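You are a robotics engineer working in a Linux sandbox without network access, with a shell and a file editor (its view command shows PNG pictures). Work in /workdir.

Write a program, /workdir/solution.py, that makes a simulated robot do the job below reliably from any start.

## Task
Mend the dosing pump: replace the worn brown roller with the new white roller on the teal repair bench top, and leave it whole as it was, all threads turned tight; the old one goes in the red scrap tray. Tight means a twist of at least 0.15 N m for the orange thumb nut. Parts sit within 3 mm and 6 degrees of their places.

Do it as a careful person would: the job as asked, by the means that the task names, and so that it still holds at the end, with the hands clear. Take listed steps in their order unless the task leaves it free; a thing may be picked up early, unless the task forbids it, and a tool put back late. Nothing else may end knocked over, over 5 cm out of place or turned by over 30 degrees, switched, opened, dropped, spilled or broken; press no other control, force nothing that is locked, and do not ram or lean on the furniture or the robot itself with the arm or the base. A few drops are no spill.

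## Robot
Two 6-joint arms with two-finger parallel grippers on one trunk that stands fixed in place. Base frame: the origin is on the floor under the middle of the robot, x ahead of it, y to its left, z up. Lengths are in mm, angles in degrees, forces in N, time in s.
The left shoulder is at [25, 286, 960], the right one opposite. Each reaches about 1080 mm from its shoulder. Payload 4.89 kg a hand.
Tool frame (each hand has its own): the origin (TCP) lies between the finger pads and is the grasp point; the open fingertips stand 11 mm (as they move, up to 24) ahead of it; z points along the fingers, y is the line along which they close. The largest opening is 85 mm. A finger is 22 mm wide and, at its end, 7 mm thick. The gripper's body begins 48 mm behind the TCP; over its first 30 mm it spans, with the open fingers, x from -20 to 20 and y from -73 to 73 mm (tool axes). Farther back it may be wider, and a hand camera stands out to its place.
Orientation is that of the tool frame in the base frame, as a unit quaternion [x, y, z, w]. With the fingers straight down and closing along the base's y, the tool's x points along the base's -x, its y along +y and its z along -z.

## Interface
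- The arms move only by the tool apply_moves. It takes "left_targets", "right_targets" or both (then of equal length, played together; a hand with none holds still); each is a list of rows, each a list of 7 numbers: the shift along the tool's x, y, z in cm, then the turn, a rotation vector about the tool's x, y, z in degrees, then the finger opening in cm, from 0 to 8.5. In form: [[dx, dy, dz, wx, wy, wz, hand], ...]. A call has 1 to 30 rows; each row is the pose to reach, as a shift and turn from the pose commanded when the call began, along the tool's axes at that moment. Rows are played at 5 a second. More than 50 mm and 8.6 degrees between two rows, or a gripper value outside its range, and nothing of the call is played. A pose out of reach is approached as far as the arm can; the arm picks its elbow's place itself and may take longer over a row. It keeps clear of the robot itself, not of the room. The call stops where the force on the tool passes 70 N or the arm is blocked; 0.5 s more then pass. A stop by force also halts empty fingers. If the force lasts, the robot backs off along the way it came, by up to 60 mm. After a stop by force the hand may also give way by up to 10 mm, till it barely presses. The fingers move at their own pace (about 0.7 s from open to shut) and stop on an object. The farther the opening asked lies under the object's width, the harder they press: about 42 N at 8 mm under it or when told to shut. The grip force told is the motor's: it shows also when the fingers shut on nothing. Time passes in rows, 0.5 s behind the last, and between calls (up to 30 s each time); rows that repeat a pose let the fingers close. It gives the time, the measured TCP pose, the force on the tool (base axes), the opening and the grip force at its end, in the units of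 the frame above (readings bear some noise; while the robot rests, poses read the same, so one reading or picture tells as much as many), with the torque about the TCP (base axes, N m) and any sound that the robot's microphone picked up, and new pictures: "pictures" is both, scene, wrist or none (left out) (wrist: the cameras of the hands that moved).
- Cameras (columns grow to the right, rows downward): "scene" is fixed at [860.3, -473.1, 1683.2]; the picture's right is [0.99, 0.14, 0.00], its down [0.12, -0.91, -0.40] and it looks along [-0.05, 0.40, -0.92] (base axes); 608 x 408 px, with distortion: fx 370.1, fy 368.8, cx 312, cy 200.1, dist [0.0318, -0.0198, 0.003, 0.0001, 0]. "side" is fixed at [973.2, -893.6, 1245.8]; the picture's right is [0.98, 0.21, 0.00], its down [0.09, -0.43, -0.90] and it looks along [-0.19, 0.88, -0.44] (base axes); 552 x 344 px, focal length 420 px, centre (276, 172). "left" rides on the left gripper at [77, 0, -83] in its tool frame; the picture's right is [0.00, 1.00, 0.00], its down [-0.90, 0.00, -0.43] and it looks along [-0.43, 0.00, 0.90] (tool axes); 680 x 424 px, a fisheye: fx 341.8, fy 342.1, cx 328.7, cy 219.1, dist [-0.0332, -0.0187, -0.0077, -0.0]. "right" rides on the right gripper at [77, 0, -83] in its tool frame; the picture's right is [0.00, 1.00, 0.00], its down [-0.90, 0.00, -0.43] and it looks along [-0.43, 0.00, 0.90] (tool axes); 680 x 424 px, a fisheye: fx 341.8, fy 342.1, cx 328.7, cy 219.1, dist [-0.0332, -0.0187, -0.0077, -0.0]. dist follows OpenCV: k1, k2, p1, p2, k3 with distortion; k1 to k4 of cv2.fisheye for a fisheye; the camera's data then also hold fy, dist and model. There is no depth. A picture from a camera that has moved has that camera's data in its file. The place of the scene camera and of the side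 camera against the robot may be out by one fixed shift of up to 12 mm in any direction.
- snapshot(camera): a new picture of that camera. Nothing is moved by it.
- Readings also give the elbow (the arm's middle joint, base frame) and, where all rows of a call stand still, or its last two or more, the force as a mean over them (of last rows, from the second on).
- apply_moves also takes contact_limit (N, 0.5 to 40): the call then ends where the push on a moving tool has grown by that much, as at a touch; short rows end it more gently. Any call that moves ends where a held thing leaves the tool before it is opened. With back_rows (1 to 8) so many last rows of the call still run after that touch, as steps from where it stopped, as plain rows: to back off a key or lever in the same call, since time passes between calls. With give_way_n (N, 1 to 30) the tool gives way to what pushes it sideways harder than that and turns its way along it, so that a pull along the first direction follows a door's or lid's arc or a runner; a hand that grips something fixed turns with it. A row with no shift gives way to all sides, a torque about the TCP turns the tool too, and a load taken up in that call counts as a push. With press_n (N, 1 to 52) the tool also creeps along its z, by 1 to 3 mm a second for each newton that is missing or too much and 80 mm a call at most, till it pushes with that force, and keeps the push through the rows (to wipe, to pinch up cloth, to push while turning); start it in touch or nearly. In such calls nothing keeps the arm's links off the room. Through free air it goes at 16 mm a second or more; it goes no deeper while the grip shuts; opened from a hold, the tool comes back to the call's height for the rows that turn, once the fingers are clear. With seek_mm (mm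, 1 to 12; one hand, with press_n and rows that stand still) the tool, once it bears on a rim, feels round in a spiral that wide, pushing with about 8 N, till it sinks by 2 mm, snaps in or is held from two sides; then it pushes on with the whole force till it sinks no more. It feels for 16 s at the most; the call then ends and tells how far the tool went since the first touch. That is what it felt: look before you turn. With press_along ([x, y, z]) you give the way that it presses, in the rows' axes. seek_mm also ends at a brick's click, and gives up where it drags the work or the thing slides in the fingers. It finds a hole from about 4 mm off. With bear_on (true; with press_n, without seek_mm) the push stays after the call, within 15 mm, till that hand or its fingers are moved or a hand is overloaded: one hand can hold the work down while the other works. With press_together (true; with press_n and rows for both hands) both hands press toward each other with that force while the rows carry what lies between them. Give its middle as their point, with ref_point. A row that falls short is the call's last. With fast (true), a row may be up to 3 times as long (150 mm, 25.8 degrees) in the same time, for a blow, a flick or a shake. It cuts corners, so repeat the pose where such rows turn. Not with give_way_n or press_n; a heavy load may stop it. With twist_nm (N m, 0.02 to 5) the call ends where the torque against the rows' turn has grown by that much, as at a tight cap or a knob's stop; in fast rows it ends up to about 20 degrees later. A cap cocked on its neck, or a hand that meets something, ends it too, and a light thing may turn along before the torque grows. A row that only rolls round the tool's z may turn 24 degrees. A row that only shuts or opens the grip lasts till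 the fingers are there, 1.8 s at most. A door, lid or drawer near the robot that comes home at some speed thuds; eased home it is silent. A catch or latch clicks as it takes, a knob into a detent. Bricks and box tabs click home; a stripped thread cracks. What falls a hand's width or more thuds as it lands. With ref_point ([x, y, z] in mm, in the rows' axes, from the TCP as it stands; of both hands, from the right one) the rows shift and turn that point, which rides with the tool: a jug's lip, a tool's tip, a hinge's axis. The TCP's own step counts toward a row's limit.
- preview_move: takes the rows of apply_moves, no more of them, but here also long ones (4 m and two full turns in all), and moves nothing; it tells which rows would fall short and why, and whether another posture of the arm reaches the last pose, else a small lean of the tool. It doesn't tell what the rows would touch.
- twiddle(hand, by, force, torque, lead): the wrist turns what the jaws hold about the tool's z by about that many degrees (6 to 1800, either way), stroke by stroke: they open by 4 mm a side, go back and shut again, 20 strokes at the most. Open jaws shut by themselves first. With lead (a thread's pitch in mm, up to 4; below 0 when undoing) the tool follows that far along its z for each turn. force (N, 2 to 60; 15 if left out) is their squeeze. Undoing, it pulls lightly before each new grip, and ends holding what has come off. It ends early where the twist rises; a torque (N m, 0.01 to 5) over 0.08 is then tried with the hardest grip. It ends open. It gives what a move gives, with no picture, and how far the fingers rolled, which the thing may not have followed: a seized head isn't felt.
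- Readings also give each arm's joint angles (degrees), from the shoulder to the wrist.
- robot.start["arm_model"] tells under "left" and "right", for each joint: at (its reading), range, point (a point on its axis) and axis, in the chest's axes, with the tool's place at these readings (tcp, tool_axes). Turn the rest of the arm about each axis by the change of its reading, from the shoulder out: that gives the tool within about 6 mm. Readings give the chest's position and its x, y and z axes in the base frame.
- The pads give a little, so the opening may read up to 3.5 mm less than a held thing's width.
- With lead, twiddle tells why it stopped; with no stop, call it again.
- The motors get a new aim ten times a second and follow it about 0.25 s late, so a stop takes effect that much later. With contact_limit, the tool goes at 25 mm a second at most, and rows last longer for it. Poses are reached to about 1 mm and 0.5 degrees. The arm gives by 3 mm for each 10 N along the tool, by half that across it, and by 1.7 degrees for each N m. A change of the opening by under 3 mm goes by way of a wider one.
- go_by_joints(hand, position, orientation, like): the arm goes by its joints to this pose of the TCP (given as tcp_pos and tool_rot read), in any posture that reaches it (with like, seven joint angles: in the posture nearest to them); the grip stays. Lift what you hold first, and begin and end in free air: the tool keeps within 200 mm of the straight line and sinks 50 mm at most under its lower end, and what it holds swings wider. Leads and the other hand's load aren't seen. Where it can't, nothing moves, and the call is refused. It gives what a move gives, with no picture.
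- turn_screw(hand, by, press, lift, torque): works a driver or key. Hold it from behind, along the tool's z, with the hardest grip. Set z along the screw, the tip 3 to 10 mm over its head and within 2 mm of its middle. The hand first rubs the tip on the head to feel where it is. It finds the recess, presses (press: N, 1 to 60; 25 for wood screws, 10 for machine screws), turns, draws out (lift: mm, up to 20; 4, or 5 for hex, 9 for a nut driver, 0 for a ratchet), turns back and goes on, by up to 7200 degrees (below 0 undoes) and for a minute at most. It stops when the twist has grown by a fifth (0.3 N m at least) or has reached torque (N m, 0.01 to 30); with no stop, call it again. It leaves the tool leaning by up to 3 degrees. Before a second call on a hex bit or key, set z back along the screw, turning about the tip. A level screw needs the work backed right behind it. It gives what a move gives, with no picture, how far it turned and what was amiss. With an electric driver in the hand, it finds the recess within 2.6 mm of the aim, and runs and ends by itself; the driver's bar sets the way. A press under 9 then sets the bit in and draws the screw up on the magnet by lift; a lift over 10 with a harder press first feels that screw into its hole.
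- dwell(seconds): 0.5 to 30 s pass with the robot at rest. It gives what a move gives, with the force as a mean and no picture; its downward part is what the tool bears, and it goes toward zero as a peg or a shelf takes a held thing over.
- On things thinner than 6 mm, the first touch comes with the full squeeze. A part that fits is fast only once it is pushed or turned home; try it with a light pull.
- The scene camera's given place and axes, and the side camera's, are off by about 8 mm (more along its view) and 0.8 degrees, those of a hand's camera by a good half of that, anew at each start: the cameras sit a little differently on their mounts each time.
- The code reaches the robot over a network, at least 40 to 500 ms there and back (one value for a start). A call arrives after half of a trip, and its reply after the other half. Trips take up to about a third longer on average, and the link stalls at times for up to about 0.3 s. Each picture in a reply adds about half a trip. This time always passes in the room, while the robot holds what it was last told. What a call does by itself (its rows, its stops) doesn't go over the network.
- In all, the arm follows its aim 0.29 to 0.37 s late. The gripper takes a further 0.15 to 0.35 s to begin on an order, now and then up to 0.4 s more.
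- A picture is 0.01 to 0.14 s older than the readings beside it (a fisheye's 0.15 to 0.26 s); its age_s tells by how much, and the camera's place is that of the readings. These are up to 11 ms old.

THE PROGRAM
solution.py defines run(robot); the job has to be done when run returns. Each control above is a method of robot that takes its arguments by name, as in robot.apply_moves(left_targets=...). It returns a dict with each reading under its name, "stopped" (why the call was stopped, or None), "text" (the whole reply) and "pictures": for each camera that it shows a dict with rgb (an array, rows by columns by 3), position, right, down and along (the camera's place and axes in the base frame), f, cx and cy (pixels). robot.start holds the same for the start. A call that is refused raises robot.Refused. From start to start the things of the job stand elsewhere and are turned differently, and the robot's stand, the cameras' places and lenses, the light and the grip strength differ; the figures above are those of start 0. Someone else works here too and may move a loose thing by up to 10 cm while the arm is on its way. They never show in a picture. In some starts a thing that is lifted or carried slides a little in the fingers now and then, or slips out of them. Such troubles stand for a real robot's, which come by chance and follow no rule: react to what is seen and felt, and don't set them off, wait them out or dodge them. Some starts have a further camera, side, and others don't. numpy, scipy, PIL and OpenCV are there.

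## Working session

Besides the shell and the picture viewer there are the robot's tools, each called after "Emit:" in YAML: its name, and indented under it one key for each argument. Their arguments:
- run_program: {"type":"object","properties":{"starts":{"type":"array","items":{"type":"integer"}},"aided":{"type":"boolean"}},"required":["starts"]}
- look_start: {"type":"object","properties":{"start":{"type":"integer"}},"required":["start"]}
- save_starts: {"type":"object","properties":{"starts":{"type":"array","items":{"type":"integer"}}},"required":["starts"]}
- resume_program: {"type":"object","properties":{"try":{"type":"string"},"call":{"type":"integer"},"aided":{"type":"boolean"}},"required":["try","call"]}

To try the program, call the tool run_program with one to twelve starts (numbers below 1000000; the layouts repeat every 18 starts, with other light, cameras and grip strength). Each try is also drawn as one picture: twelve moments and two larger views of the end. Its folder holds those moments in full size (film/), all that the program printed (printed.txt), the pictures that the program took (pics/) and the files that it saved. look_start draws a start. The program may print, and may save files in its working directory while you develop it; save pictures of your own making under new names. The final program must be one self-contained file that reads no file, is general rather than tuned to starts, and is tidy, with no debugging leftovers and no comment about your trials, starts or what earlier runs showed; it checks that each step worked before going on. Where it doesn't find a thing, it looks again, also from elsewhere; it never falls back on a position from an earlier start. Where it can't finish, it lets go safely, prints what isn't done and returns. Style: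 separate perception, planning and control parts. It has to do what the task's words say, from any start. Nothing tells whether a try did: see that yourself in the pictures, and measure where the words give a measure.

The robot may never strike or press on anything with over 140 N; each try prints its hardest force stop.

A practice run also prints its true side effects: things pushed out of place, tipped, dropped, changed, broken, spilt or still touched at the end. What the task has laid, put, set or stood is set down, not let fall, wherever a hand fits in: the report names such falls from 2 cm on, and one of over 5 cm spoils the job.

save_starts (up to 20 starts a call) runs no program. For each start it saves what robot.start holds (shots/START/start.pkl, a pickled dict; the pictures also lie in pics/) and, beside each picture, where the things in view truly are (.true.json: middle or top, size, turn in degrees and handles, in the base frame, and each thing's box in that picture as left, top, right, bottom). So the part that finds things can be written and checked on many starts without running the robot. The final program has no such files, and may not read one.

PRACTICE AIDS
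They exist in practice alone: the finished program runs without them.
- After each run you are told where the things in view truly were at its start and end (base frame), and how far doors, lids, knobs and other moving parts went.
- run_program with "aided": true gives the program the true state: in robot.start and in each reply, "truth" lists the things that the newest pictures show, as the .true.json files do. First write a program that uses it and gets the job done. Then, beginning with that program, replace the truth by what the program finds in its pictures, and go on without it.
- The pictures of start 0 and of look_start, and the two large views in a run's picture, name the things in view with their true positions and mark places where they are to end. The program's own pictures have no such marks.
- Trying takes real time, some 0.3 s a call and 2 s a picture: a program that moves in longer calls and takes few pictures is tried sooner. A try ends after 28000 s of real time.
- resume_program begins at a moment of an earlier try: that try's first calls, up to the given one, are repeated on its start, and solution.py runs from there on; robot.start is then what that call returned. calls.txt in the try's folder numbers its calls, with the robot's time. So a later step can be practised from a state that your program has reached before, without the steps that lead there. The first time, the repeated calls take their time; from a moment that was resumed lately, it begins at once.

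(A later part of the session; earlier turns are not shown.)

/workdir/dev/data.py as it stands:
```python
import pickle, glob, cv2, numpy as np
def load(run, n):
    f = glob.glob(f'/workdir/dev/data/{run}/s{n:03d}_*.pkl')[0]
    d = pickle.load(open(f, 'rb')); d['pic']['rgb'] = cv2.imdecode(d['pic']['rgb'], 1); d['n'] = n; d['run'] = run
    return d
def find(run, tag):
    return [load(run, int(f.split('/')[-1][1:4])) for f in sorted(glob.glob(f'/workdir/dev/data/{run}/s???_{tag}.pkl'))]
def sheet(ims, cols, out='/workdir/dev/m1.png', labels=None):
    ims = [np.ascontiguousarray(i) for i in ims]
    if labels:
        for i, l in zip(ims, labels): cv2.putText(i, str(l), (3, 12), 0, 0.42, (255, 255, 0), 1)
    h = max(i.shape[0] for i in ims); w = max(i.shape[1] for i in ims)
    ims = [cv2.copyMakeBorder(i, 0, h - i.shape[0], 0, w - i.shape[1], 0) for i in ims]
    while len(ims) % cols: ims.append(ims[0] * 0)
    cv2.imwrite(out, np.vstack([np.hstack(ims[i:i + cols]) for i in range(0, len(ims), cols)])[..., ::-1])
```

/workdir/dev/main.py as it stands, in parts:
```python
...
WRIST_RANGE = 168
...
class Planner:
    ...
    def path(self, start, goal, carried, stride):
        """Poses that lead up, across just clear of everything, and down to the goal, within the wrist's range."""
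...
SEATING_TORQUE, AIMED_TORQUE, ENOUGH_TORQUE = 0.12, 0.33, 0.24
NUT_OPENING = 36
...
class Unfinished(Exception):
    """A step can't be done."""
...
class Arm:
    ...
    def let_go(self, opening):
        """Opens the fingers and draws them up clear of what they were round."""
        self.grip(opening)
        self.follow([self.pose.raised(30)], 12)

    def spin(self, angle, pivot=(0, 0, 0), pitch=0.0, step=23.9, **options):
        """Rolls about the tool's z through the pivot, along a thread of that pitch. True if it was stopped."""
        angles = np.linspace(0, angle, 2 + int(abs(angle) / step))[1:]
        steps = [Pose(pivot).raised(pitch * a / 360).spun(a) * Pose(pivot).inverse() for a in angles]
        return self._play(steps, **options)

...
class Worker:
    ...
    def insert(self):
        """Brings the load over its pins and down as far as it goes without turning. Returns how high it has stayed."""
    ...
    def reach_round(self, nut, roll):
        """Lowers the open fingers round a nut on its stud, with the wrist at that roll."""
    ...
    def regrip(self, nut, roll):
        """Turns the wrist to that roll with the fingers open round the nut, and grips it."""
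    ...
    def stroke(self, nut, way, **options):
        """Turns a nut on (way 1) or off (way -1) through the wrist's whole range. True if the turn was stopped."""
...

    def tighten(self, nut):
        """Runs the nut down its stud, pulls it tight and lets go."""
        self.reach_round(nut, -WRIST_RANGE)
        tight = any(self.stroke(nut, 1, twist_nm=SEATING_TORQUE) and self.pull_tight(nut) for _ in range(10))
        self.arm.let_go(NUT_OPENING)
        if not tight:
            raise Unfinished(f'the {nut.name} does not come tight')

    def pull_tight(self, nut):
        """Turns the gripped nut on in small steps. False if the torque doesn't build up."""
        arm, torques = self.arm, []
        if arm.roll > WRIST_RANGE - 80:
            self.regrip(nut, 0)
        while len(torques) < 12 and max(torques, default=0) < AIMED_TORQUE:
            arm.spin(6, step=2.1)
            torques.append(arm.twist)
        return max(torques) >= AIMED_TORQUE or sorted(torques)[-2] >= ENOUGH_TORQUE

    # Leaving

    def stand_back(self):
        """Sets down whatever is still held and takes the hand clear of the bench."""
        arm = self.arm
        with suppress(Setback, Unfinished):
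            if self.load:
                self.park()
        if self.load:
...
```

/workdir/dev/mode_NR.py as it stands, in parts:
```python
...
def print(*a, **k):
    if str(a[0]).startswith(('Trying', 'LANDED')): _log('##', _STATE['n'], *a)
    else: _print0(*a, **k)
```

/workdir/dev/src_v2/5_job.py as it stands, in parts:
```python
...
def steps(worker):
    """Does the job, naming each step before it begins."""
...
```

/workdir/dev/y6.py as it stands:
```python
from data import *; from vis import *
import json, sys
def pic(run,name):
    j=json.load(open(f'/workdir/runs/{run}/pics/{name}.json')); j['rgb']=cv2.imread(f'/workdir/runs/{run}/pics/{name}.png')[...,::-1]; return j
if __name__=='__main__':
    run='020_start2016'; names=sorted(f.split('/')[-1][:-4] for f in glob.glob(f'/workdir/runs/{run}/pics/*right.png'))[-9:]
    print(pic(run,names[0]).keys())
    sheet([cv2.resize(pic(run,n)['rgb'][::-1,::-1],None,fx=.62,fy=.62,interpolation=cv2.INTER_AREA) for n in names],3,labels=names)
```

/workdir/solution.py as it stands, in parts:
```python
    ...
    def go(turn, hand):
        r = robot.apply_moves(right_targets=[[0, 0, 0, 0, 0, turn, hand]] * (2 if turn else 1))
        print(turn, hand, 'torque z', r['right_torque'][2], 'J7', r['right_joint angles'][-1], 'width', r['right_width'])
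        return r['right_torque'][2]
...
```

```bash
cd /workdir/dev; python3 - <<'E'
p='src/4_control.py'; s=open(p).read()
old=s[s.index("    def tighten(self, nut):"):s.index("    # Leaving")]
new='''    def tighten(self, nut):
        """Runs the nut down its stud, pulls it tight and lets go."""
        self.reach_round(nut, -WRIST_RANGE)
        pulls = (self.pull_tight(nut) for _ in range(10) if self.stroke(nut, 1, twist_nm=SEATING_TORQUE))
        torque = next((torque for torque in pulls if torque >= ENOUGH_TORQUE), None)
        self.arm.let_go(NUT_OPENING)
        if torque is None:
            raise Unfinished(f'the {nut.name} does not come tight')
        print(f'The {nut.name} is tight at {torque:.2f} N m.')

    def pull_tight(self, nut):
        """Turns the gripped nut on in small steps. Returns the torque; short of the aim, the one read at least twice."""
        arm, torques = self.arm, []
        if arm.roll > WRIST_RANGE - 80:
            self.regrip(nut, 0)
        while len(torques) < 12:
            arm.spin(6, step=2.1)
            if arm.twist >= AIMED_TORQUE:
                return arm.twist
            torques.append(arm.twist)
        return sorted(torques)[-2]

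'''
new=new.replace("Returns the torque; short of the aim, the one read at least twice.","Returns the torque reached; short of the aim, that reached twice.")
open(p,'w').write(s.replace(old,new))
E
./b.sh; diff main.py main_v5.py; awk 'length>120' main.py; python3 -m py_compile main.py && cp main.py ../solution.py; sed -n 1,30p fake.py | head -40
```

```text
1777,1778c1777
<         pulls = (self.pull_tight(nut) for _ in range(10) if self.stroke(nut, 1, twist_nm=SEATING_TORQUE))
<         torque = next((torque for torque in pulls if torque >= ENOUGH_TORQUE), None)
---
>         tight = any(self.stroke(nut, 1, twist_nm=SEATING_TORQUE) and self.pull_tight(nut) for _ in range(10))
1780c1779
<         if torque is None:
---
>         if not tight:
1782d1780
<         print(f'The {nut.name} is tight at {torque:.2f} N m.')
1785c1783
<         """Turns the gripped nut on in small steps. Returns the torque reached; short of the aim, that reached twice."""
---
>         """Turns the gripped nut on in small steps. False if the torque doesn't build up."""
1789c1787
<         while len(torques) < 12:
---
>         while len(torques) < 12 and max(torques, default=0) < AIMED_TORQUE:
1791,1792d1788
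<             if arm.twist >= AIMED_TORQUE:
<                 return arm.twist
1794c1790
<         return sorted(torques)[-2]
---
>         return max(torques) >= AIMED_TORQUE or sorted(torques)[-2] >= ENOUGH_TORQUE
"""Kinematic stand-in for the simulator: finds logic errors only."""
import pickle, json, glob, sys, time, numpy as np, cv2
import main
from main import *
CAMERA_ON_HAND = Pose((74.5, 1, -76.5), np.array([Y, (-0.9025, 0, -0.4307), (-0.4307, 0, 0.9025)]).T)
class Refused(Exception): pass
TEAL=(85,165,165)
class Obj:
    def __init__(s,name,shape,pose,col): s.name,s.shape,s.pose,s.col=name,shape,pose,col; s.rise=None
class Fake:
    Refused=Refused
    def __init__(s,n,seed=0,drops=(),verbose=False):
        s.rng=np.random.default_rng(seed); s.verbose=verbose
        s.start=st=pickle.load(open(f'/workdir/shots/{n}/start.pkl','rb'))
        th=json.load(open(glob.glob(f'/workdir/shots/{n}/pics/*scene.true.json')[0]))['things']
        c=[x for x in th if x['name']=='blue rotor disc'][0]['centre']
        s.pump=P=Pose([c[0],c[1],740],turned(Z,-45))
        t=[x for x in th if x['name']=='scrap'][0]; s.tray=Pose([*t['top'][:2],740],turned(Z,t['yaw']))
        w=[x for x in th if x['name']=='white roller' and x['centre'][2]<770][0]['centre']
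        O=(240,140,50); W=(225,225,225)
        s.objs=[Obj('nut',NUT,P*Pose((k*56,0,74)),O) for k in (-1,1)]+[Obj('cover',COVER,P*Pose(65*Z),(130,150,155)),Obj('disc',DISC,P*Pose(59*Z),(50,80,190)),
            Obj('worn',ROLLER,P*Pose(PINS[0]+33*Z),(110,70,30)),Obj('w1',ROLLER,P*Pose(PINS[1]+33*Z),W),Obj('w2',ROLLER,P*Pose(PINS[2]+33*Z),W),Obj('white',ROLLER,Pose([w[0],w[1],740]),W)]
        for o in s.objs[:2]: o.rise=-20/360
        s.tool={k:Pose(st[k+'_tcp_pos'],Rotation.from_quat(st[k+'_tool_rot']).as_matrix()) for k in ('left','right')}
        s.kin=Kinematics(st,'right'); s.roll=st['right_joint angles'][-1]
        s.width=85.; s.load=None; s.t=0; s.calls=0; s.pics=0; s.mount=s.rng.normal(0,1,6)*[3,3,3,.3,.3,.3]; s.drops=list(drops); s.lifts=0; s.carried=0; s.warn={}; s.seeks=0
    def W(s,k):
        s.warn[k]=s.warn.get(k,0)+1
        if s.warn[k]==1: print('   !!',k,'call',s.calls,np.round(s.tool['right'].p))
    def reply(s,stopped=None):
```

Emit:
run_program:
  starts: [4012,4013,4014,4015,4016,4017,4018,4019,4020,4021,4022,4023]

```text
start 4012: the program ran to its end; ended at 766 s after 358 calls; force stops 0; side effects: none; picture: runs/030_start4012/film.png
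truly, at the start (base frame, mm): white roller middle [625.0, -28.0, 753.0], turned 55.0 degrees; white roller middle [869.0, -191.0, 786.0], turned -45.0 degrees; blue rotor disc middle [851.0, -186.0, 809.0], turned -45.0 degrees; clear pump cover middle [851.0, -186.0, 810.0], turned -45.0 degrees; orange thumb nut middle [811.0, -147.0, 822.0], turned -45.0 degrees; orange thumb nut middle [890.0, -226.0, 822.0], turned -45.0 degrees; worn brown roller middle [837.0, -200.0, 786.0], turned -45.0 degrees; scrap top [1020.0, -313.0, 744.0], turned -45.0 degrees
truly, at the end (base frame, mm): white roller middle [836.0, -199.0, 786.0], turned 56.0 degrees; white roller middle [868.0, -191.0, 786.0], turned -45.0 degrees; white roller middle [845.0, -168.0, 786.0], turned -45.0 degrees; blue rotor disc middle [850.0, -186.0, 809.0], turned -45.0 degrees; clear pump cover middle [849.0, -185.0, 810.0], turned -44.0 degrees; orange thumb nut middle [811.0, -146.0, 822.0], turned 174.0 degrees; orange thumb nut middle [889.0, -226.0, 822.0], turned 121.0 degrees; worn brown roller middle [1025.0, -317.0, 757.0], turned 113.0 degrees; scrap top [1020.0, -313.0, 744.0], turned -45.0 degrees; dosing pump middle [867.0, -169.0, 783.0], turned -45.0 degrees
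Trying again: the left thumb nut slipped out of the fingers.
The left thumb nut is tight at 0.54 N m.
The right thumb nut is tight at 0.35 N m.
The pump is mended.

start 4013: the program ran to its end; ended at 736 s after 356 calls; force stops 0; side effects: none; picture: runs/030_start4013/film.png
truly, at the start (base frame, mm): white roller middle [831.0, 34.0, 753.0], turned -142.0 degrees; white roller middle [904.0, -156.0, 786.0], turned -45.0 degrees; blue rotor disc middle [886.0, -151.0, 809.0], turned -45.0 degrees; clear pump cover middle [886.0, -151.0, 810.0], turned -45.0 degrees; orange thumb nut middle [846.0, -111.0, 822.0], turned -45.0 degrees; orange thumb nut middle [926.0, -190.0, 822.0], turned -45.0 degrees; worn brown roller middle [873.0, -164.0, 786.0], turned -45.0 degrees; scrap top [1056.0, -278.0, 744.0], turned -45.0 degrees
truly, at the end (base frame, mm): white roller middle [872.0, -165.0, 786.0], turned -147.0 degrees; white roller middle [904.0, -156.0, 786.0], turned -45.0 degrees; white roller middle [881.0, -132.0, 786.0], turned -45.0 degrees; blue rotor disc middle [886.0, -150.0, 809.0], turned -45.0 degrees; clear pump cover middle [885.0, -151.0, 810.0], turned -45.0 degrees; orange thumb nut middle [846.0, -111.0, 822.0], turned 114.0 degrees; orange thumb nut middle [925.0, -190.0, 822.0], turned 114.0 degrees; worn brown roller middle [1053.0, -276.0, 757.0], turned -82.0 degrees; scrap top [1056.0, -278.0, 744.0], turned -45.0 degrees; dosing pump middle [902.0, -134.0, 783.0], turned -45.0 degrees
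The left thumb nut is tight at 0.42 N m.
The right thumb nut is tight at 0.44 N m.
The pump is mended.

start 4014: the program ran to its end; ended at 1124 s after 453 calls; force stops 0; side effects: none; picture: runs/030_start4014/film.png
truly, at the start (base frame, mm): white roller middle [714.0, -9.0, 753.0], turned -55.0 degrees; white roller middle [904.0, -156.0, 786.0], turned -45.0 degrees; white roller middle [881.0, -132.0, 786.0], turned -45.0 degrees; blue rotor disc middle [886.0, -151.0, 809.0], turned -45.0 degrees; clear pump cover middle [886.0, -151.0, 810.0], turned -45.0 degrees; orange thumb nut middle [846.0, -111.0, 822.0], turned -45.0 degrees; orange thumb nut middle [926.0, -190.0, 822.0], turned -45.0 degrees; worn brown roller middle [873.0, -164.0, 786.0], turned -45.0 degrees; scrap top [1056.0, -278.0, 744.0], turned -45.0 degrees
truly, at the end (base frame, mm): white roller middle [873.0, -164.0, 786.0], turned -58.0 degrees; white roller middle [904.0, -156.0, 786.0], turned -45.0 degrees; blue rotor disc middle [886.0, -151.0, 809.0], turned 74.0 degrees; clear pump cover middle [885.0, -151.0, 810.0], turned -45.0 degrees; orange thumb nut middle [846.0, -111.0, 822.0], turned 107.0 degrees; orange thumb nut middle [925.0, -191.0, 822.0], turned 107.0 degrees; worn brown roller middle [1053.0, -290.0, 757.0], turned 68.0 degrees; scrap top [1056.0, -278.0, 744.0], turned -45.0 degrees; dosing pump middle [902.0, -134.0, 783.0], turned -45.0 degrees
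Trying again: the cover slipped out of the fingers.
Trying again: the rotor disc slipped out of the fingers.
Trying again: the rotor disc could not be gripped.
Trying again: the rotor disc could not be gripped.
Trying again: the rotor disc could not be gripped.
Trying again: the rotor disc could not be gripped.
Trying again: the rotor disc could not be gripped.
Trying again: the rotor disc could not be gripped.
The left thumb nut is tight at 0.41 N m.
Trying again: the right thumb nut slipped out of the fingers.
The right thumb nut is tight at 0.35 N m.
The pump is mended.

start 4015: the program ran to its end; ended at 727 s after 354 calls; force stops 0; side effects: none; picture: runs/030_start4015/film.png
truly, at the start (base frame, mm): white roller middle [841.0, 35.0, 753.0], turned 56.0 degrees; blue rotor disc middle [886.0, -151.0, 809.0], turned -45.0 degrees; clear pump cover middle [886.0, -151.0, 810.0], turned -45.0 degrees; orange thumb nut middle [846.0, -111.0, 822.0], turned -45.0 degrees; orange thumb nut middle [926.0, -190.0, 822.0], turned -45.0 degrees; worn brown roller middle [873.0, -164.0, 786.0], turned -45.0 degrees; scrap top [1056.0, -278.0, 744.0], turned -45.0 degrees
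truly, at the end (base frame, mm): white roller middle [871.0, -164.0, 786.0], turned 55.0 degrees; white roller middle [880.0, -132.0, 786.0], turned -46.0 degrees; blue rotor disc middle [885.0, -151.0, 809.0], turned -46.0 degrees; clear pump cover middle [885.0, -151.0, 810.0], turned -46.0 degrees; orange thumb nut middle [846.0, -111.0, 822.0], turned 119.0 degrees; orange thumb nut middle [923.0, -191.0, 822.0], turned 116.0 degrees; worn brown roller middle [1052.0, -291.0, 757.0], turned -83.0 degrees; scrap top [1056.0, -278.0, 744.0], turned -45.0 degrees; dosing pump middle [901.0, -135.0, 783.0], turned -46.0 degrees
The left thumb nut is tight at 0.38 N m.
The right thumb nut is tight at 0.43 N m.
The pump is mended.

start 4016: the program ran to its end; ended at 796 s after 360 calls; force stops 0; side effects: none; picture: runs/030_start4016/film.png
truly, at the start (base frame, mm): white roller middle [775.0, -103.0, 753.0], turned -55.0 degrees; white roller middle [881.0, -132.0, 786.0], turned -45.0 degrees; blue rotor disc middle [886.0, -151.0, 809.0], turned -45.0 degrees; clear pump cover middle [886.0, -151.0, 810.0], turned -45.0 degrees; orange thumb nut middle [846.0, -111.0, 822.0], turned -45.0 degrees; orange thumb nut middle [926.0, -190.0, 822.0], turned -45.0 degrees; worn brown roller middle [873.0, -164.0, 786.0], turned -45.0 degrees; scrap top [1056.0, -278.0, 744.0], turned -45.0 degrees; dosing pump middle [903.0, -134.0, 783.0], turned -45.0 degrees
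truly, at the end (base frame, mm): white roller middle [872.0, -165.0, 786.0], turned -39.0 degrees; white roller middle [881.0, -133.0, 786.0], turned -45.0 degrees; blue rotor disc middle [886.0, -151.0, 809.0], turned -45.0 degrees; clear pump cover middle [887.0, -151.0, 810.0], turned -45.0 degrees; orange thumb nut middle [846.0, -111.0, 822.0], turned 109.0 degrees; orange thumb nut middle [926.0, -190.0, 822.0], turned 110.0 degrees; worn brown roller middle [1052.0, -275.0, 757.0], turned -82.0 degrees; scrap top [1056.0, -278.0, 744.0], turned -45.0 degrees; dosing pump middle [902.0, -134.0, 783.0], turned -45.0 degrees
The left thumb nut is tight at 0.41 N m.
The right thumb nut is tight at 0.38 N m.
The pump is mended.

start 4017: the program ran to its end; ended at 732 s after 355 calls; force stops 0; side effects: none; picture: runs/030_start4017/film.png
truly, at the start (base frame, mm): white roller middle [661.0, -53.0, 753.0], turned 33.0 degrees; white roller middle [904.0, -156.0, 786.0], turned -45.0 degrees; blue rotor disc middle [886.0, -151.0, 809.0], turned -45.0 degrees; clear pump cover middle [886.0, -151.0, 810.0], turned -45.0 degrees; orange thumb nut middle [846.0, -111.0, 822.0], turned -45.0 degrees; orange thumb nut middle [926.0, -190.0, 822.0], turned -45.0 degrees; worn brown roller middle [873.0, -164.0, 786.0], turned -45.0 degrees; scrap top [997.0, -241.0, 744.0], turned 43.0 degrees; dosing pump middle [903.0, -134.0, 783.0], turned -45.0 degrees; red scrap tray middle [997.0, -241.0, 753.0], turned 43.0 degrees
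truly, at the end (base frame, mm): white roller middle [872.0, -164.0, 786.0], turned 37.0 degrees; white roller middle [904.0, -156.0, 786.0], turned -45.0 degrees; blue rotor disc middle [886.0, -150.0, 809.0], turned -46.0 degrees; clear pump cover middle [886.0, -151.0, 810.0], turned -45.0 degrees; orange thumb nut middle [846.0, -111.0, 822.0], turned 103.0 degrees; orange thumb nut middle [925.0, -190.0, 822.0], turned 107.0 degrees; worn brown roller middle [993.0, -244.0, 757.0], turned -79.0 degrees; scrap top [997.0, -241.0, 744.0], turned 43.0 degrees; dosing pump middle [903.0, -134.0, 783.0], turned -45.0 degrees; red scrap tray middle [997.0, -241.0, 753.0], turned 43.0 degrees
The left thumb nut is tight at 0.39 N m.
The right thumb nut is tight at 0.43 N m.
The pump is mended.

start 4018: the program ran to its end; ended at 745 s after 351 calls; force stops 0; side effects: none; picture: runs/030_start4018/film.png
truly, at the start (base frame, mm): white roller middle [674.0, -107.0, 753.0], turned 81.0 degrees; white roller middle [869.0, -262.0, 786.0], turned -45.0 degrees; blue rotor disc middle [851.0, -257.0, 809.0], turned -45.0 degrees; clear pump cover middle [851.0, -257.0, 810.0], turned -45.0 degrees; orange thumb nut middle [811.0, -217.0, 822.0], turned -45.0 degrees; orange thumb nut middle [890.0, -296.0, 822.0], turned -45.0 degrees; worn brown roller middle [837.0, -270.0, 786.0], turned -45.0 degrees; scrap top [1020.0, -384.0, 744.0], turned -45.0 degrees
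truly, at the end (base frame, mm): white roller middle [837.0, -270.0, 786.0], turned 79.0 degrees; white roller middle [869.0, -262.0, 786.0], turned -45.0 degrees; white roller middle [845.0, -239.0, 786.0], turned -45.0 degrees; blue rotor disc middle [851.0, -256.0, 809.0], turned -45.0 degrees; clear pump cover middle [850.0, -257.0, 810.0], turned -45.0 degrees; orange thumb nut middle [811.0, -217.0, 822.0], turned 108.0 degrees; orange thumb nut middle [890.0, -297.0, 822.0], turned 107.0 degrees; worn brown roller middle [1025.0, -389.0, 757.0], turned 108.0 degrees; scrap top [1020.0, -384.0, 744.0], turned -45.0 degrees; dosing pump middle [867.0, -240.0, 783.0], turned -45.0 degrees
The left thumb nut is tight at 0.41 N m.
The right thumb nut is tight at 0.38 N m.
The pump is mended.

start 4019: the program ran to its end; ended at 811 s after 353 calls; force stops 0; side effects: none; picture: runs/030_start4019/film.png
truly, at the start (base frame, mm): white roller middle [680.0, 11.0, 753.0], turned -110.0 degrees; white roller middle [904.0, -156.0, 786.0], turned -45.0 degrees; blue rotor disc middle [886.0, -151.0, 809.0], turned -45.0 degrees; clear pump cover middle [886.0, -151.0, 810.0], turned -45.0 degrees; orange thumb nut middle [846.0, -111.0, 822.0], turned -45.0 degrees; orange thumb nut middle [926.0, -190.0, 822.0], turned -45.0 degrees; worn brown roller middle [873.0, -164.0, 786.0], turned -45.0 degrees; scrap top [1056.0, -278.0, 744.0], turned -45.0 degrees
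truly, at the end (base frame, mm): white roller middle [873.0, -164.0, 786.0], turned -113.0 degrees; white roller middle [904.0, -156.0, 786.0], turned -45.0 degrees; blue rotor disc middle [887.0, -150.0, 809.0], turned -45.0 degrees; clear pump cover middle [886.0, -152.0, 810.0], turned -45.0 degrees; orange thumb nut middle [846.0, -111.0, 822.0], turned 117.0 degrees; orange thumb nut middle [926.0, -190.0, 822.0], turned 108.0 degrees; worn brown roller middle [1046.0, -282.0, 757.0], turned 68.0 degrees; scrap top [1056.0, -278.0, 744.0], turned -45.0 degrees; dosing pump middle [902.0, -134.0, 783.0], turned -45.0 degrees
The left thumb nut is tight at 0.34 N m.
The right thumb nut is tight at 0.36 N m.
The pump is mended.

start 4020: the program ran to its end; ended at 750 s after 379 calls; force stops 0; side effects: none; picture: runs/030_start4020/film.png
truly, at the start (base frame, mm): white roller middle [781.0, -89.0, 753.0], turned -8.0 degrees; white roller middle [904.0, -156.0, 786.0], turned -45.0 degrees; white roller middle [881.0, -132.0, 786.0], turned -45.0 degrees; blue rotor disc middle [886.0, -151.0, 809.0], turned -45.0 degrees; clear pump cover middle [886.0, -151.0, 810.0], turned -45.0 degrees; orange thumb nut middle [846.0, -111.0, 822.0], turned -45.0 degrees; orange thumb nut middle [926.0, -190.0, 822.0], turned -45.0 degrees; worn brown roller middle [873.0, -164.0, 786.0], turned -45.0 degrees; scrap top [1056.0, -278.0, 744.0], turned -45.0 degrees
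truly, at the end (base frame, mm): white roller middle [872.0, -165.0, 786.0], turned 23.0 degrees; white roller middle [904.0, -156.0, 786.0], turned -45.0 degrees; white roller middle [881.0, -133.0, 786.0], turned -45.0 degrees; blue rotor disc middle [886.0, -150.0, 809.0], turned -45.0 degrees; clear pump cover middle [886.0, -152.0, 810.0], turned -45.0 degrees; orange thumb nut middle [846.0, -111.0, 822.0], turned 112.0 degrees; orange thumb nut middle [925.0, -191.0, 822.0], turned 113.0 degrees; worn brown roller middle [1053.0, -274.0, 757.0], turned -82.0 degrees; scrap top [1056.0, -278.0, 744.0], turned -45.0 degrees; dosing pump middle [902.0, -134.0, 783.0], turned -45.0 degrees
Trying again: the left thumb nut did not sit well in the fingers.
The left thumb nut is tight at 0.39 N m.
The right thumb nut is tight at 0.45 N m.
The pump is mended.

start 4021: the program ran to its end; ended at 705 s after 352 calls; force stops 0; side effects: none; picture: runs/030_start4021/film.png
truly, at the start (base frame, mm): white roller middle [801.0, -67.0, 753.0], turned 171.0 degrees; blue rotor disc middle [886.0, -151.0, 809.0], turned -45.0 degrees; clear pump cover middle [886.0, -151.0, 810.0], turned -45.0 degrees; orange thumb nut middle [846.0, -111.0, 822.0], turned -45.0 degrees; orange thumb nut middle [926.0, -190.0, 822.0], turned -45.0 degrees; worn brown roller middle [873.0, -164.0, 786.0], turned -45.0 degrees; scrap top [1056.0, -278.0, 744.0], turned -45.0 degrees
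truly, at the end (base frame, mm): white roller middle [873.0, -164.0, 786.0], turned -147.0 degrees; blue rotor disc middle [886.0, -150.0, 809.0], turned -45.0 degrees; clear pump cover middle [886.0, -151.0, 810.0], turned -45.0 degrees; orange thumb nut middle [846.0, -111.0, 822.0], turned 111.0 degrees; orange thumb nut middle [926.0, -190.0, 822.0], turned 104.0 degrees; worn brown roller middle [1045.0, -282.0, 757.0], turned 69.0 degrees; scrap top [1056.0, -278.0, 744.0], turned -45.0 degrees; dosing pump middle [903.0, -134.0, 783.0], turned -45.0 degrees
The left thumb nut is tight at 0.34 N m.
The right thumb nut is tight at 0.48 N m.
The pump is mended.

start 4022: the program ran to its end; ended at 699 s after 355 calls; force stops 0; side effects: none; picture: runs/030_start4022/film.png
truly, at the start (base frame, mm): white roller middle [738.0, -116.0, 753.0], turned -123.0 degrees; white roller middle [881.0, -132.0, 786.0], turned -45.0 degrees; blue rotor disc middle [886.0, -151.0, 809.0], turned -45.0 degrees; clear pump cover middle [886.0, -151.0, 810.0], turned -45.0 degrees; orange thumb nut middle [846.0, -111.0, 822.0], turned -45.0 degrees; orange thumb nut middle [926.0, -190.0, 822.0], turned -45.0 degrees; worn brown roller middle [873.0, -164.0, 786.0], turned -45.0 degrees; scrap top [1056.0, -278.0, 744.0], turned -45.0 degrees
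truly, at the end (base frame, mm): white roller middle [873.0, -164.0, 786.0], turned -127.0 degrees; white roller middle [881.0, -133.0, 786.0], turned -45.0 degrees; blue rotor disc middle [886.0, -150.0, 809.0], turned -45.0 degrees; clear pump cover middle [885.0, -151.0, 810.0], turned -45.0 degrees; orange thumb nut middle [846.0, -111.0, 822.0], turned 90.0 degrees; orange thumb nut middle [925.0, -190.0, 822.0], turned 116.0 degrees; worn brown roller middle [1045.0, -283.0, 757.0], turned 69.0 degrees; scrap top [1056.0, -278.0, 744.0], turned -45.0 degrees; dosing pump middle [902.0, -134.0, 783.0], turned -45.0 degrees
The left thumb nut is tight at 0.42 N m.
The right thumb nut is tight at 0.49 N m.
The pump is mended.

start 4023: the program ran to its end; ended at 700 s after 356 calls; force stops 0; side effects: none; picture: runs/030_start4023/film.png
truly, at the start (base frame, mm): white roller middle [874.0, 19.0, 753.0], turned 30.0 degrees; white roller middle [881.0, -132.0, 786.0], turned -45.0 degrees; blue rotor disc middle [886.0, -151.0, 809.0], turned -45.0 degrees; clear pump cover middle [886.0, -151.0, 810.0], turned -45.0 degrees; orange thumb nut middle [846.0, -111.0, 822.0], turned -45.0 degrees; orange thumb nut middle [926.0, -190.0, 822.0], turned -45.0 degrees; worn brown roller middle [873.0, -164.0, 786.0], turned -45.0 degrees; scrap top [1056.0, -278.0, 744.0], turned -45.0 degrees
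truly, at the end (base frame, mm): white roller middle [873.0, -164.0, 786.0], turned 50.0 degrees; white roller middle [881.0, -132.0, 786.0], turned -45.0 degrees; blue rotor disc middle [886.0, -150.0, 809.0], turned -45.0 degrees; clear pump cover middle [887.0, -150.0, 810.0], turned -45.0 degrees; orange thumb nut middle [846.0, -111.0, 822.0], turned 108.0 degrees; orange thumb nut middle [926.0, -190.0, 822.0], turned 118.0 degrees; worn brown roller middle [1053.0, -274.0, 757.0], turned -81.0 degrees; scrap top [1056.0, -278.0, 744.0], turned -45.0 degrees; dosing pump middle [903.0, -134.0, 783.0], turned -45.0 degrees
The left thumb nut is tight at 0.35 N m.
The right thumb nut is tight at 0.37 N m.
The pump is mended.
```

View /workdir/runs/030_start4014/film.png

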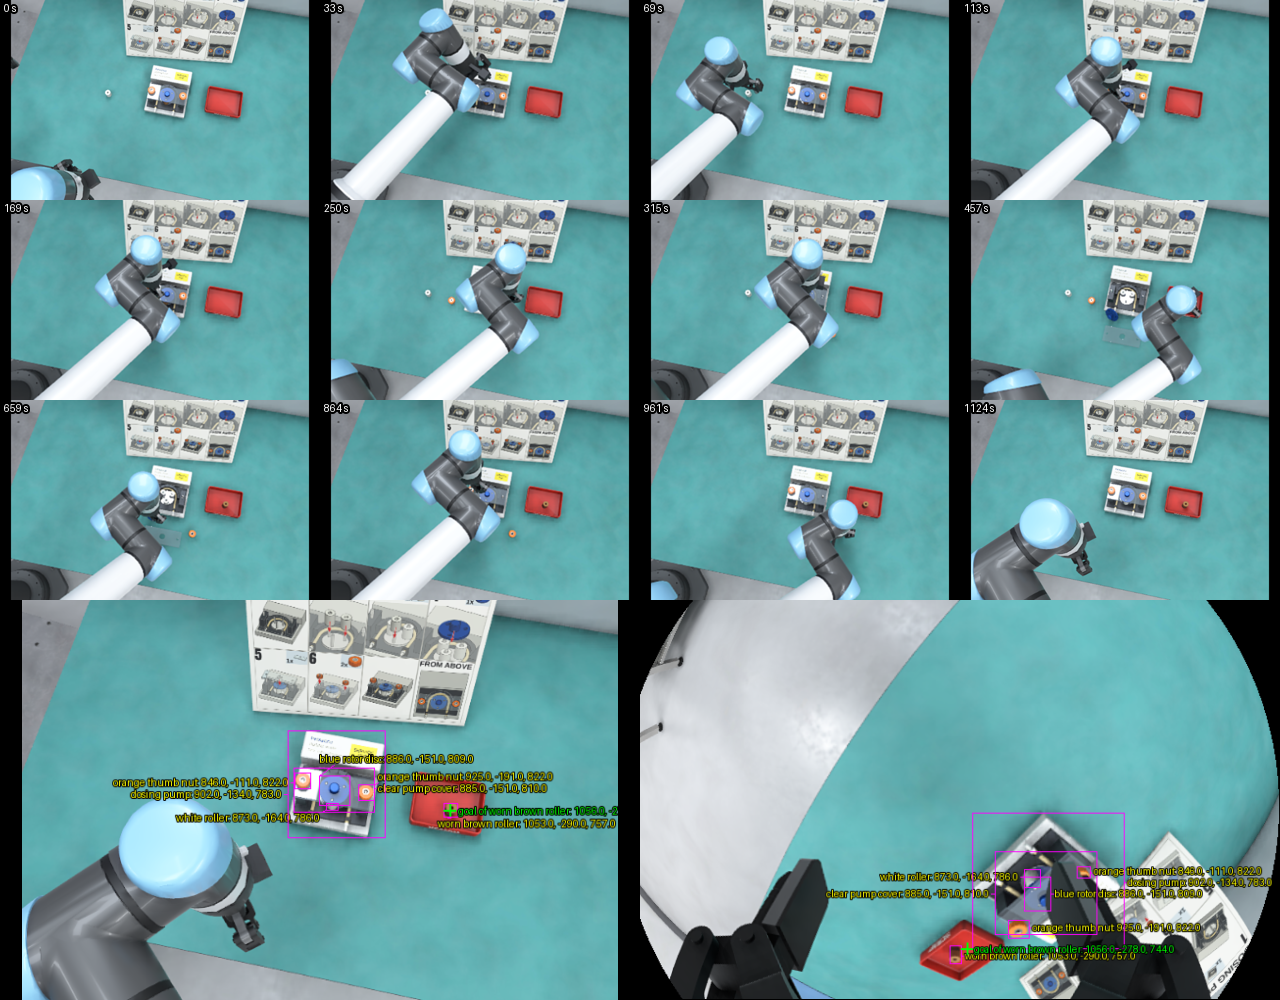

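```bash
cd /workdir; cp dev/main.py dev/main_v6.py; cp -r dev/src dev/src_v6; python3 - <<'E'
import glob,json,numpy as np
for f in sorted(glob.glob('/workdir/runs/030_start4014/pics/*right.json')):
    j=json.load(open(f)); n=int(f.split('/')[-1][:3])
    if 150<n<400: print(n,j['position'],np.round(j['along'],2).tolist())
E
```

```text
157 [830.7, -204.1, 943.5] [0.3, 0.3, -0.9]
160 [819.1, -112.6, 942.8] [0.37, -0.21, -0.9]
164 [831.3, -97.1, 937.2] [0.3, -0.31, -0.9]
177 [739.9, -202.4, 875.1] [0.31, -0.3, -0.9]
180 [831.4, -206.3, 952.2] [0.3, 0.3, -0.9]
184 [831.5, -205.3, 941.9] [0.31, 0.31, -0.9]
193 [720.2, -209.1, 904.9] [0.31, 0.3, -0.9]
197 [709.3, -117.8, 911.5] [0.38, -0.22, -0.9]
200 [832.6, -206.2, 951.1] [0.3, 0.31, -0.9]
205 [899.0, -66.9, 888.3] [-0.19, -0.71, -0.68]
213 [951.1, -302.2, 867.8] [0.73, 0.1, -0.68]
220 [951.1, -303.9, 861.0] [0.73, 0.1, -0.68]
223 [658.0, -65.8, 884.6] [0.3, 0.3, -0.9]
229 [661.0, -64.6, 857.0] [0.3, 0.31, -0.9]
233 [660.8, -64.8, 893.6] [0.3, 0.31, -0.9]
236 [818.2, -216.5, 936.1] [0.31, 0.3, -0.9]
246 [722.4, -199.1, 897.9] [0.41, 0.12, -0.91]
252 [752.2, -226.0, 904.2] [0.31, 0.3, -0.9]
255 [740.6, -134.1, 911.7] [0.37, -0.21, -0.91]
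259 [722.2, -197.7, 898.4] [0.42, 0.12, -0.9]
266 [752.7, -226.9, 905.5] [0.31, 0.3, -0.9]
269 [739.9, -133.1, 910.8] [0.37, -0.21, -0.9]
273 [722.3, -199.3, 899.5] [0.41, 0.13, -0.9]
279 [753.9, -226.8, 906.3] [0.3, 0.31, -0.9]
282 [741.1, -134.8, 911.9] [0.37, -0.22, -0.9]
286 [722.6, -197.6, 899.4] [0.42, 0.12, -0.9]
293 [752.3, -226.9, 904.8] [0.3, 0.3, -0.9]
296 [739.6, -134.9, 911.5] [0.38, -0.21, -0.9]
300 [721.3, -198.2, 898.4] [0.42, 0.12, -0.9]
306 [751.6, -227.2, 904.9] [0.3, 0.3, -0.9]
309 [741.6, -135.3, 912.0] [0.37, -0.21, -0.9]
313 [721.0, -195.7, 899.1] [0.42, 0.11, -0.9]
319 [753.8, -226.7, 905.0] [0.3, 0.3, -0.9]
322 [740.9, -135.0, 910.0] [0.37, -0.22, -0.9]
326 [678.2, -206.7, 844.5] [0.8, 0.21, -0.57]
333 [680.2, -210.6, 828.7] [0.79, 0.23, -0.57]
336 [899.5, -155.0, 960.6] [0.1, -0.02, -0.99]
344 [904.6, -154.8, 970.6] [0.07, -0.01, -1.0]
349 [740.0, -203.7, 872.9] [0.31, -0.31, -0.9]
355 [738.6, -202.7, 843.9] [0.31, -0.31, -0.9]
358 [738.4, -202.8, 871.4] [0.31, -0.31, -0.9]
361 [832.8, -96.6, 939.9] [0.31, -0.31, -0.9]
370 [698.0, -100.7, 877.9] [0.42, 0.11, -0.9]
376 [700.1, -100.9, 851.5] [0.41, 0.11, -0.9]
379 [698.8, -101.2, 869.1] [0.41, 0.11, -0.9]
382 [921.7, -120.3, 949.2] [-0.42, 0.05, -0.9]
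395 [923.3, -111.5, 953.8] [-0.43, -0.0, -0.9]
```

```bash
cd /workdir/dev; cat > /tmp/s1.py <<'E'
import sys; sys.path.insert(0,'/workdir/dev')
from y6 import *
run='030_start4014'; names=[f'{n:03d}_right' for n in (193,197,246,252,255,259,313,319,322,326,333,336)]
sheet([cv2.resize(pic(run,n)['rgb'][::-1,::-1][:330,120:560],None,fx=.95,fy=.95,interpolation=cv2.INTER_AREA) for n in names],3,labels=names)
E
python3 /tmp/s1.py; awk '$1>=195 && $1<=285 {printf "%s:%s%s ", $1, $2, ($4=="apply_moves"?"":"("substr($4,1,4)")")}' /workdir/runs/030_start4014/calls.txt
```

```text
195:486.4(snap) 196:491.6 197:493.1(dwel) 198:493.5(snap) 199:495.5 200:496.9 201:498.3 202:504.5 203:506.2 204:507.8 205:512.3 206:513.6(dwel) 207:514.0(snap) 208:516.5 209:517.7 210:519.3 211:523.8 212:525.1(dwel) 213:525.5(snap) 214:530.1 215:531.4(dwel) 216:531.8(snap) 217:548.8 218:550.2(dwel) 219:550.7(snap) 220:552.9 221:554.6 222:555.9 223:557.6 224:561.7 225:563.1(dwel) 226:563.5(snap) 227:568.0 228:569.4(dwel) 229:569.8(snap) 230:586.2 231:587.5(dwel) 232:587.9(snap) 233:590.4 234:591.6 235:593.2 236:597.8 237:599.2(dwel) 238:599.6(snap) 239:604.0 240:605.4(dwel) 241:605.8(snap) 242:621.3 243:622.7(dwel) 244:623.1(snap) 245:625.4 246:626.9 247:628.1 248:629.7 249:634.1 250:635.5(dwel) 251:635.9(snap) 252:640.4 253:641.8(dwel) 254:642.2(snap) 255:658.7 256:660.1(dwel) 257:660.5(snap) 258:663.0 259:664.2 260:665.8 261:670.2 262:671.6(dwel) 263:672.0(snap) 264:676.5 265:677.9(dwel) 266:678.2(snap) 267:694.7 268:696.0(dwel) 269:696.5(snap) 270:698.9 271:700.1 272:701.8 273:706.3 274:707.6(dwel) 275:708.0(snap) 276:712.5 277:713.9(dwel) 278:714.3(snap) 279:730.4 280:731.8(dwel) 281:732.1(snap) 282:734.3 283:736.0 284:737.4 285:739.0 
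```

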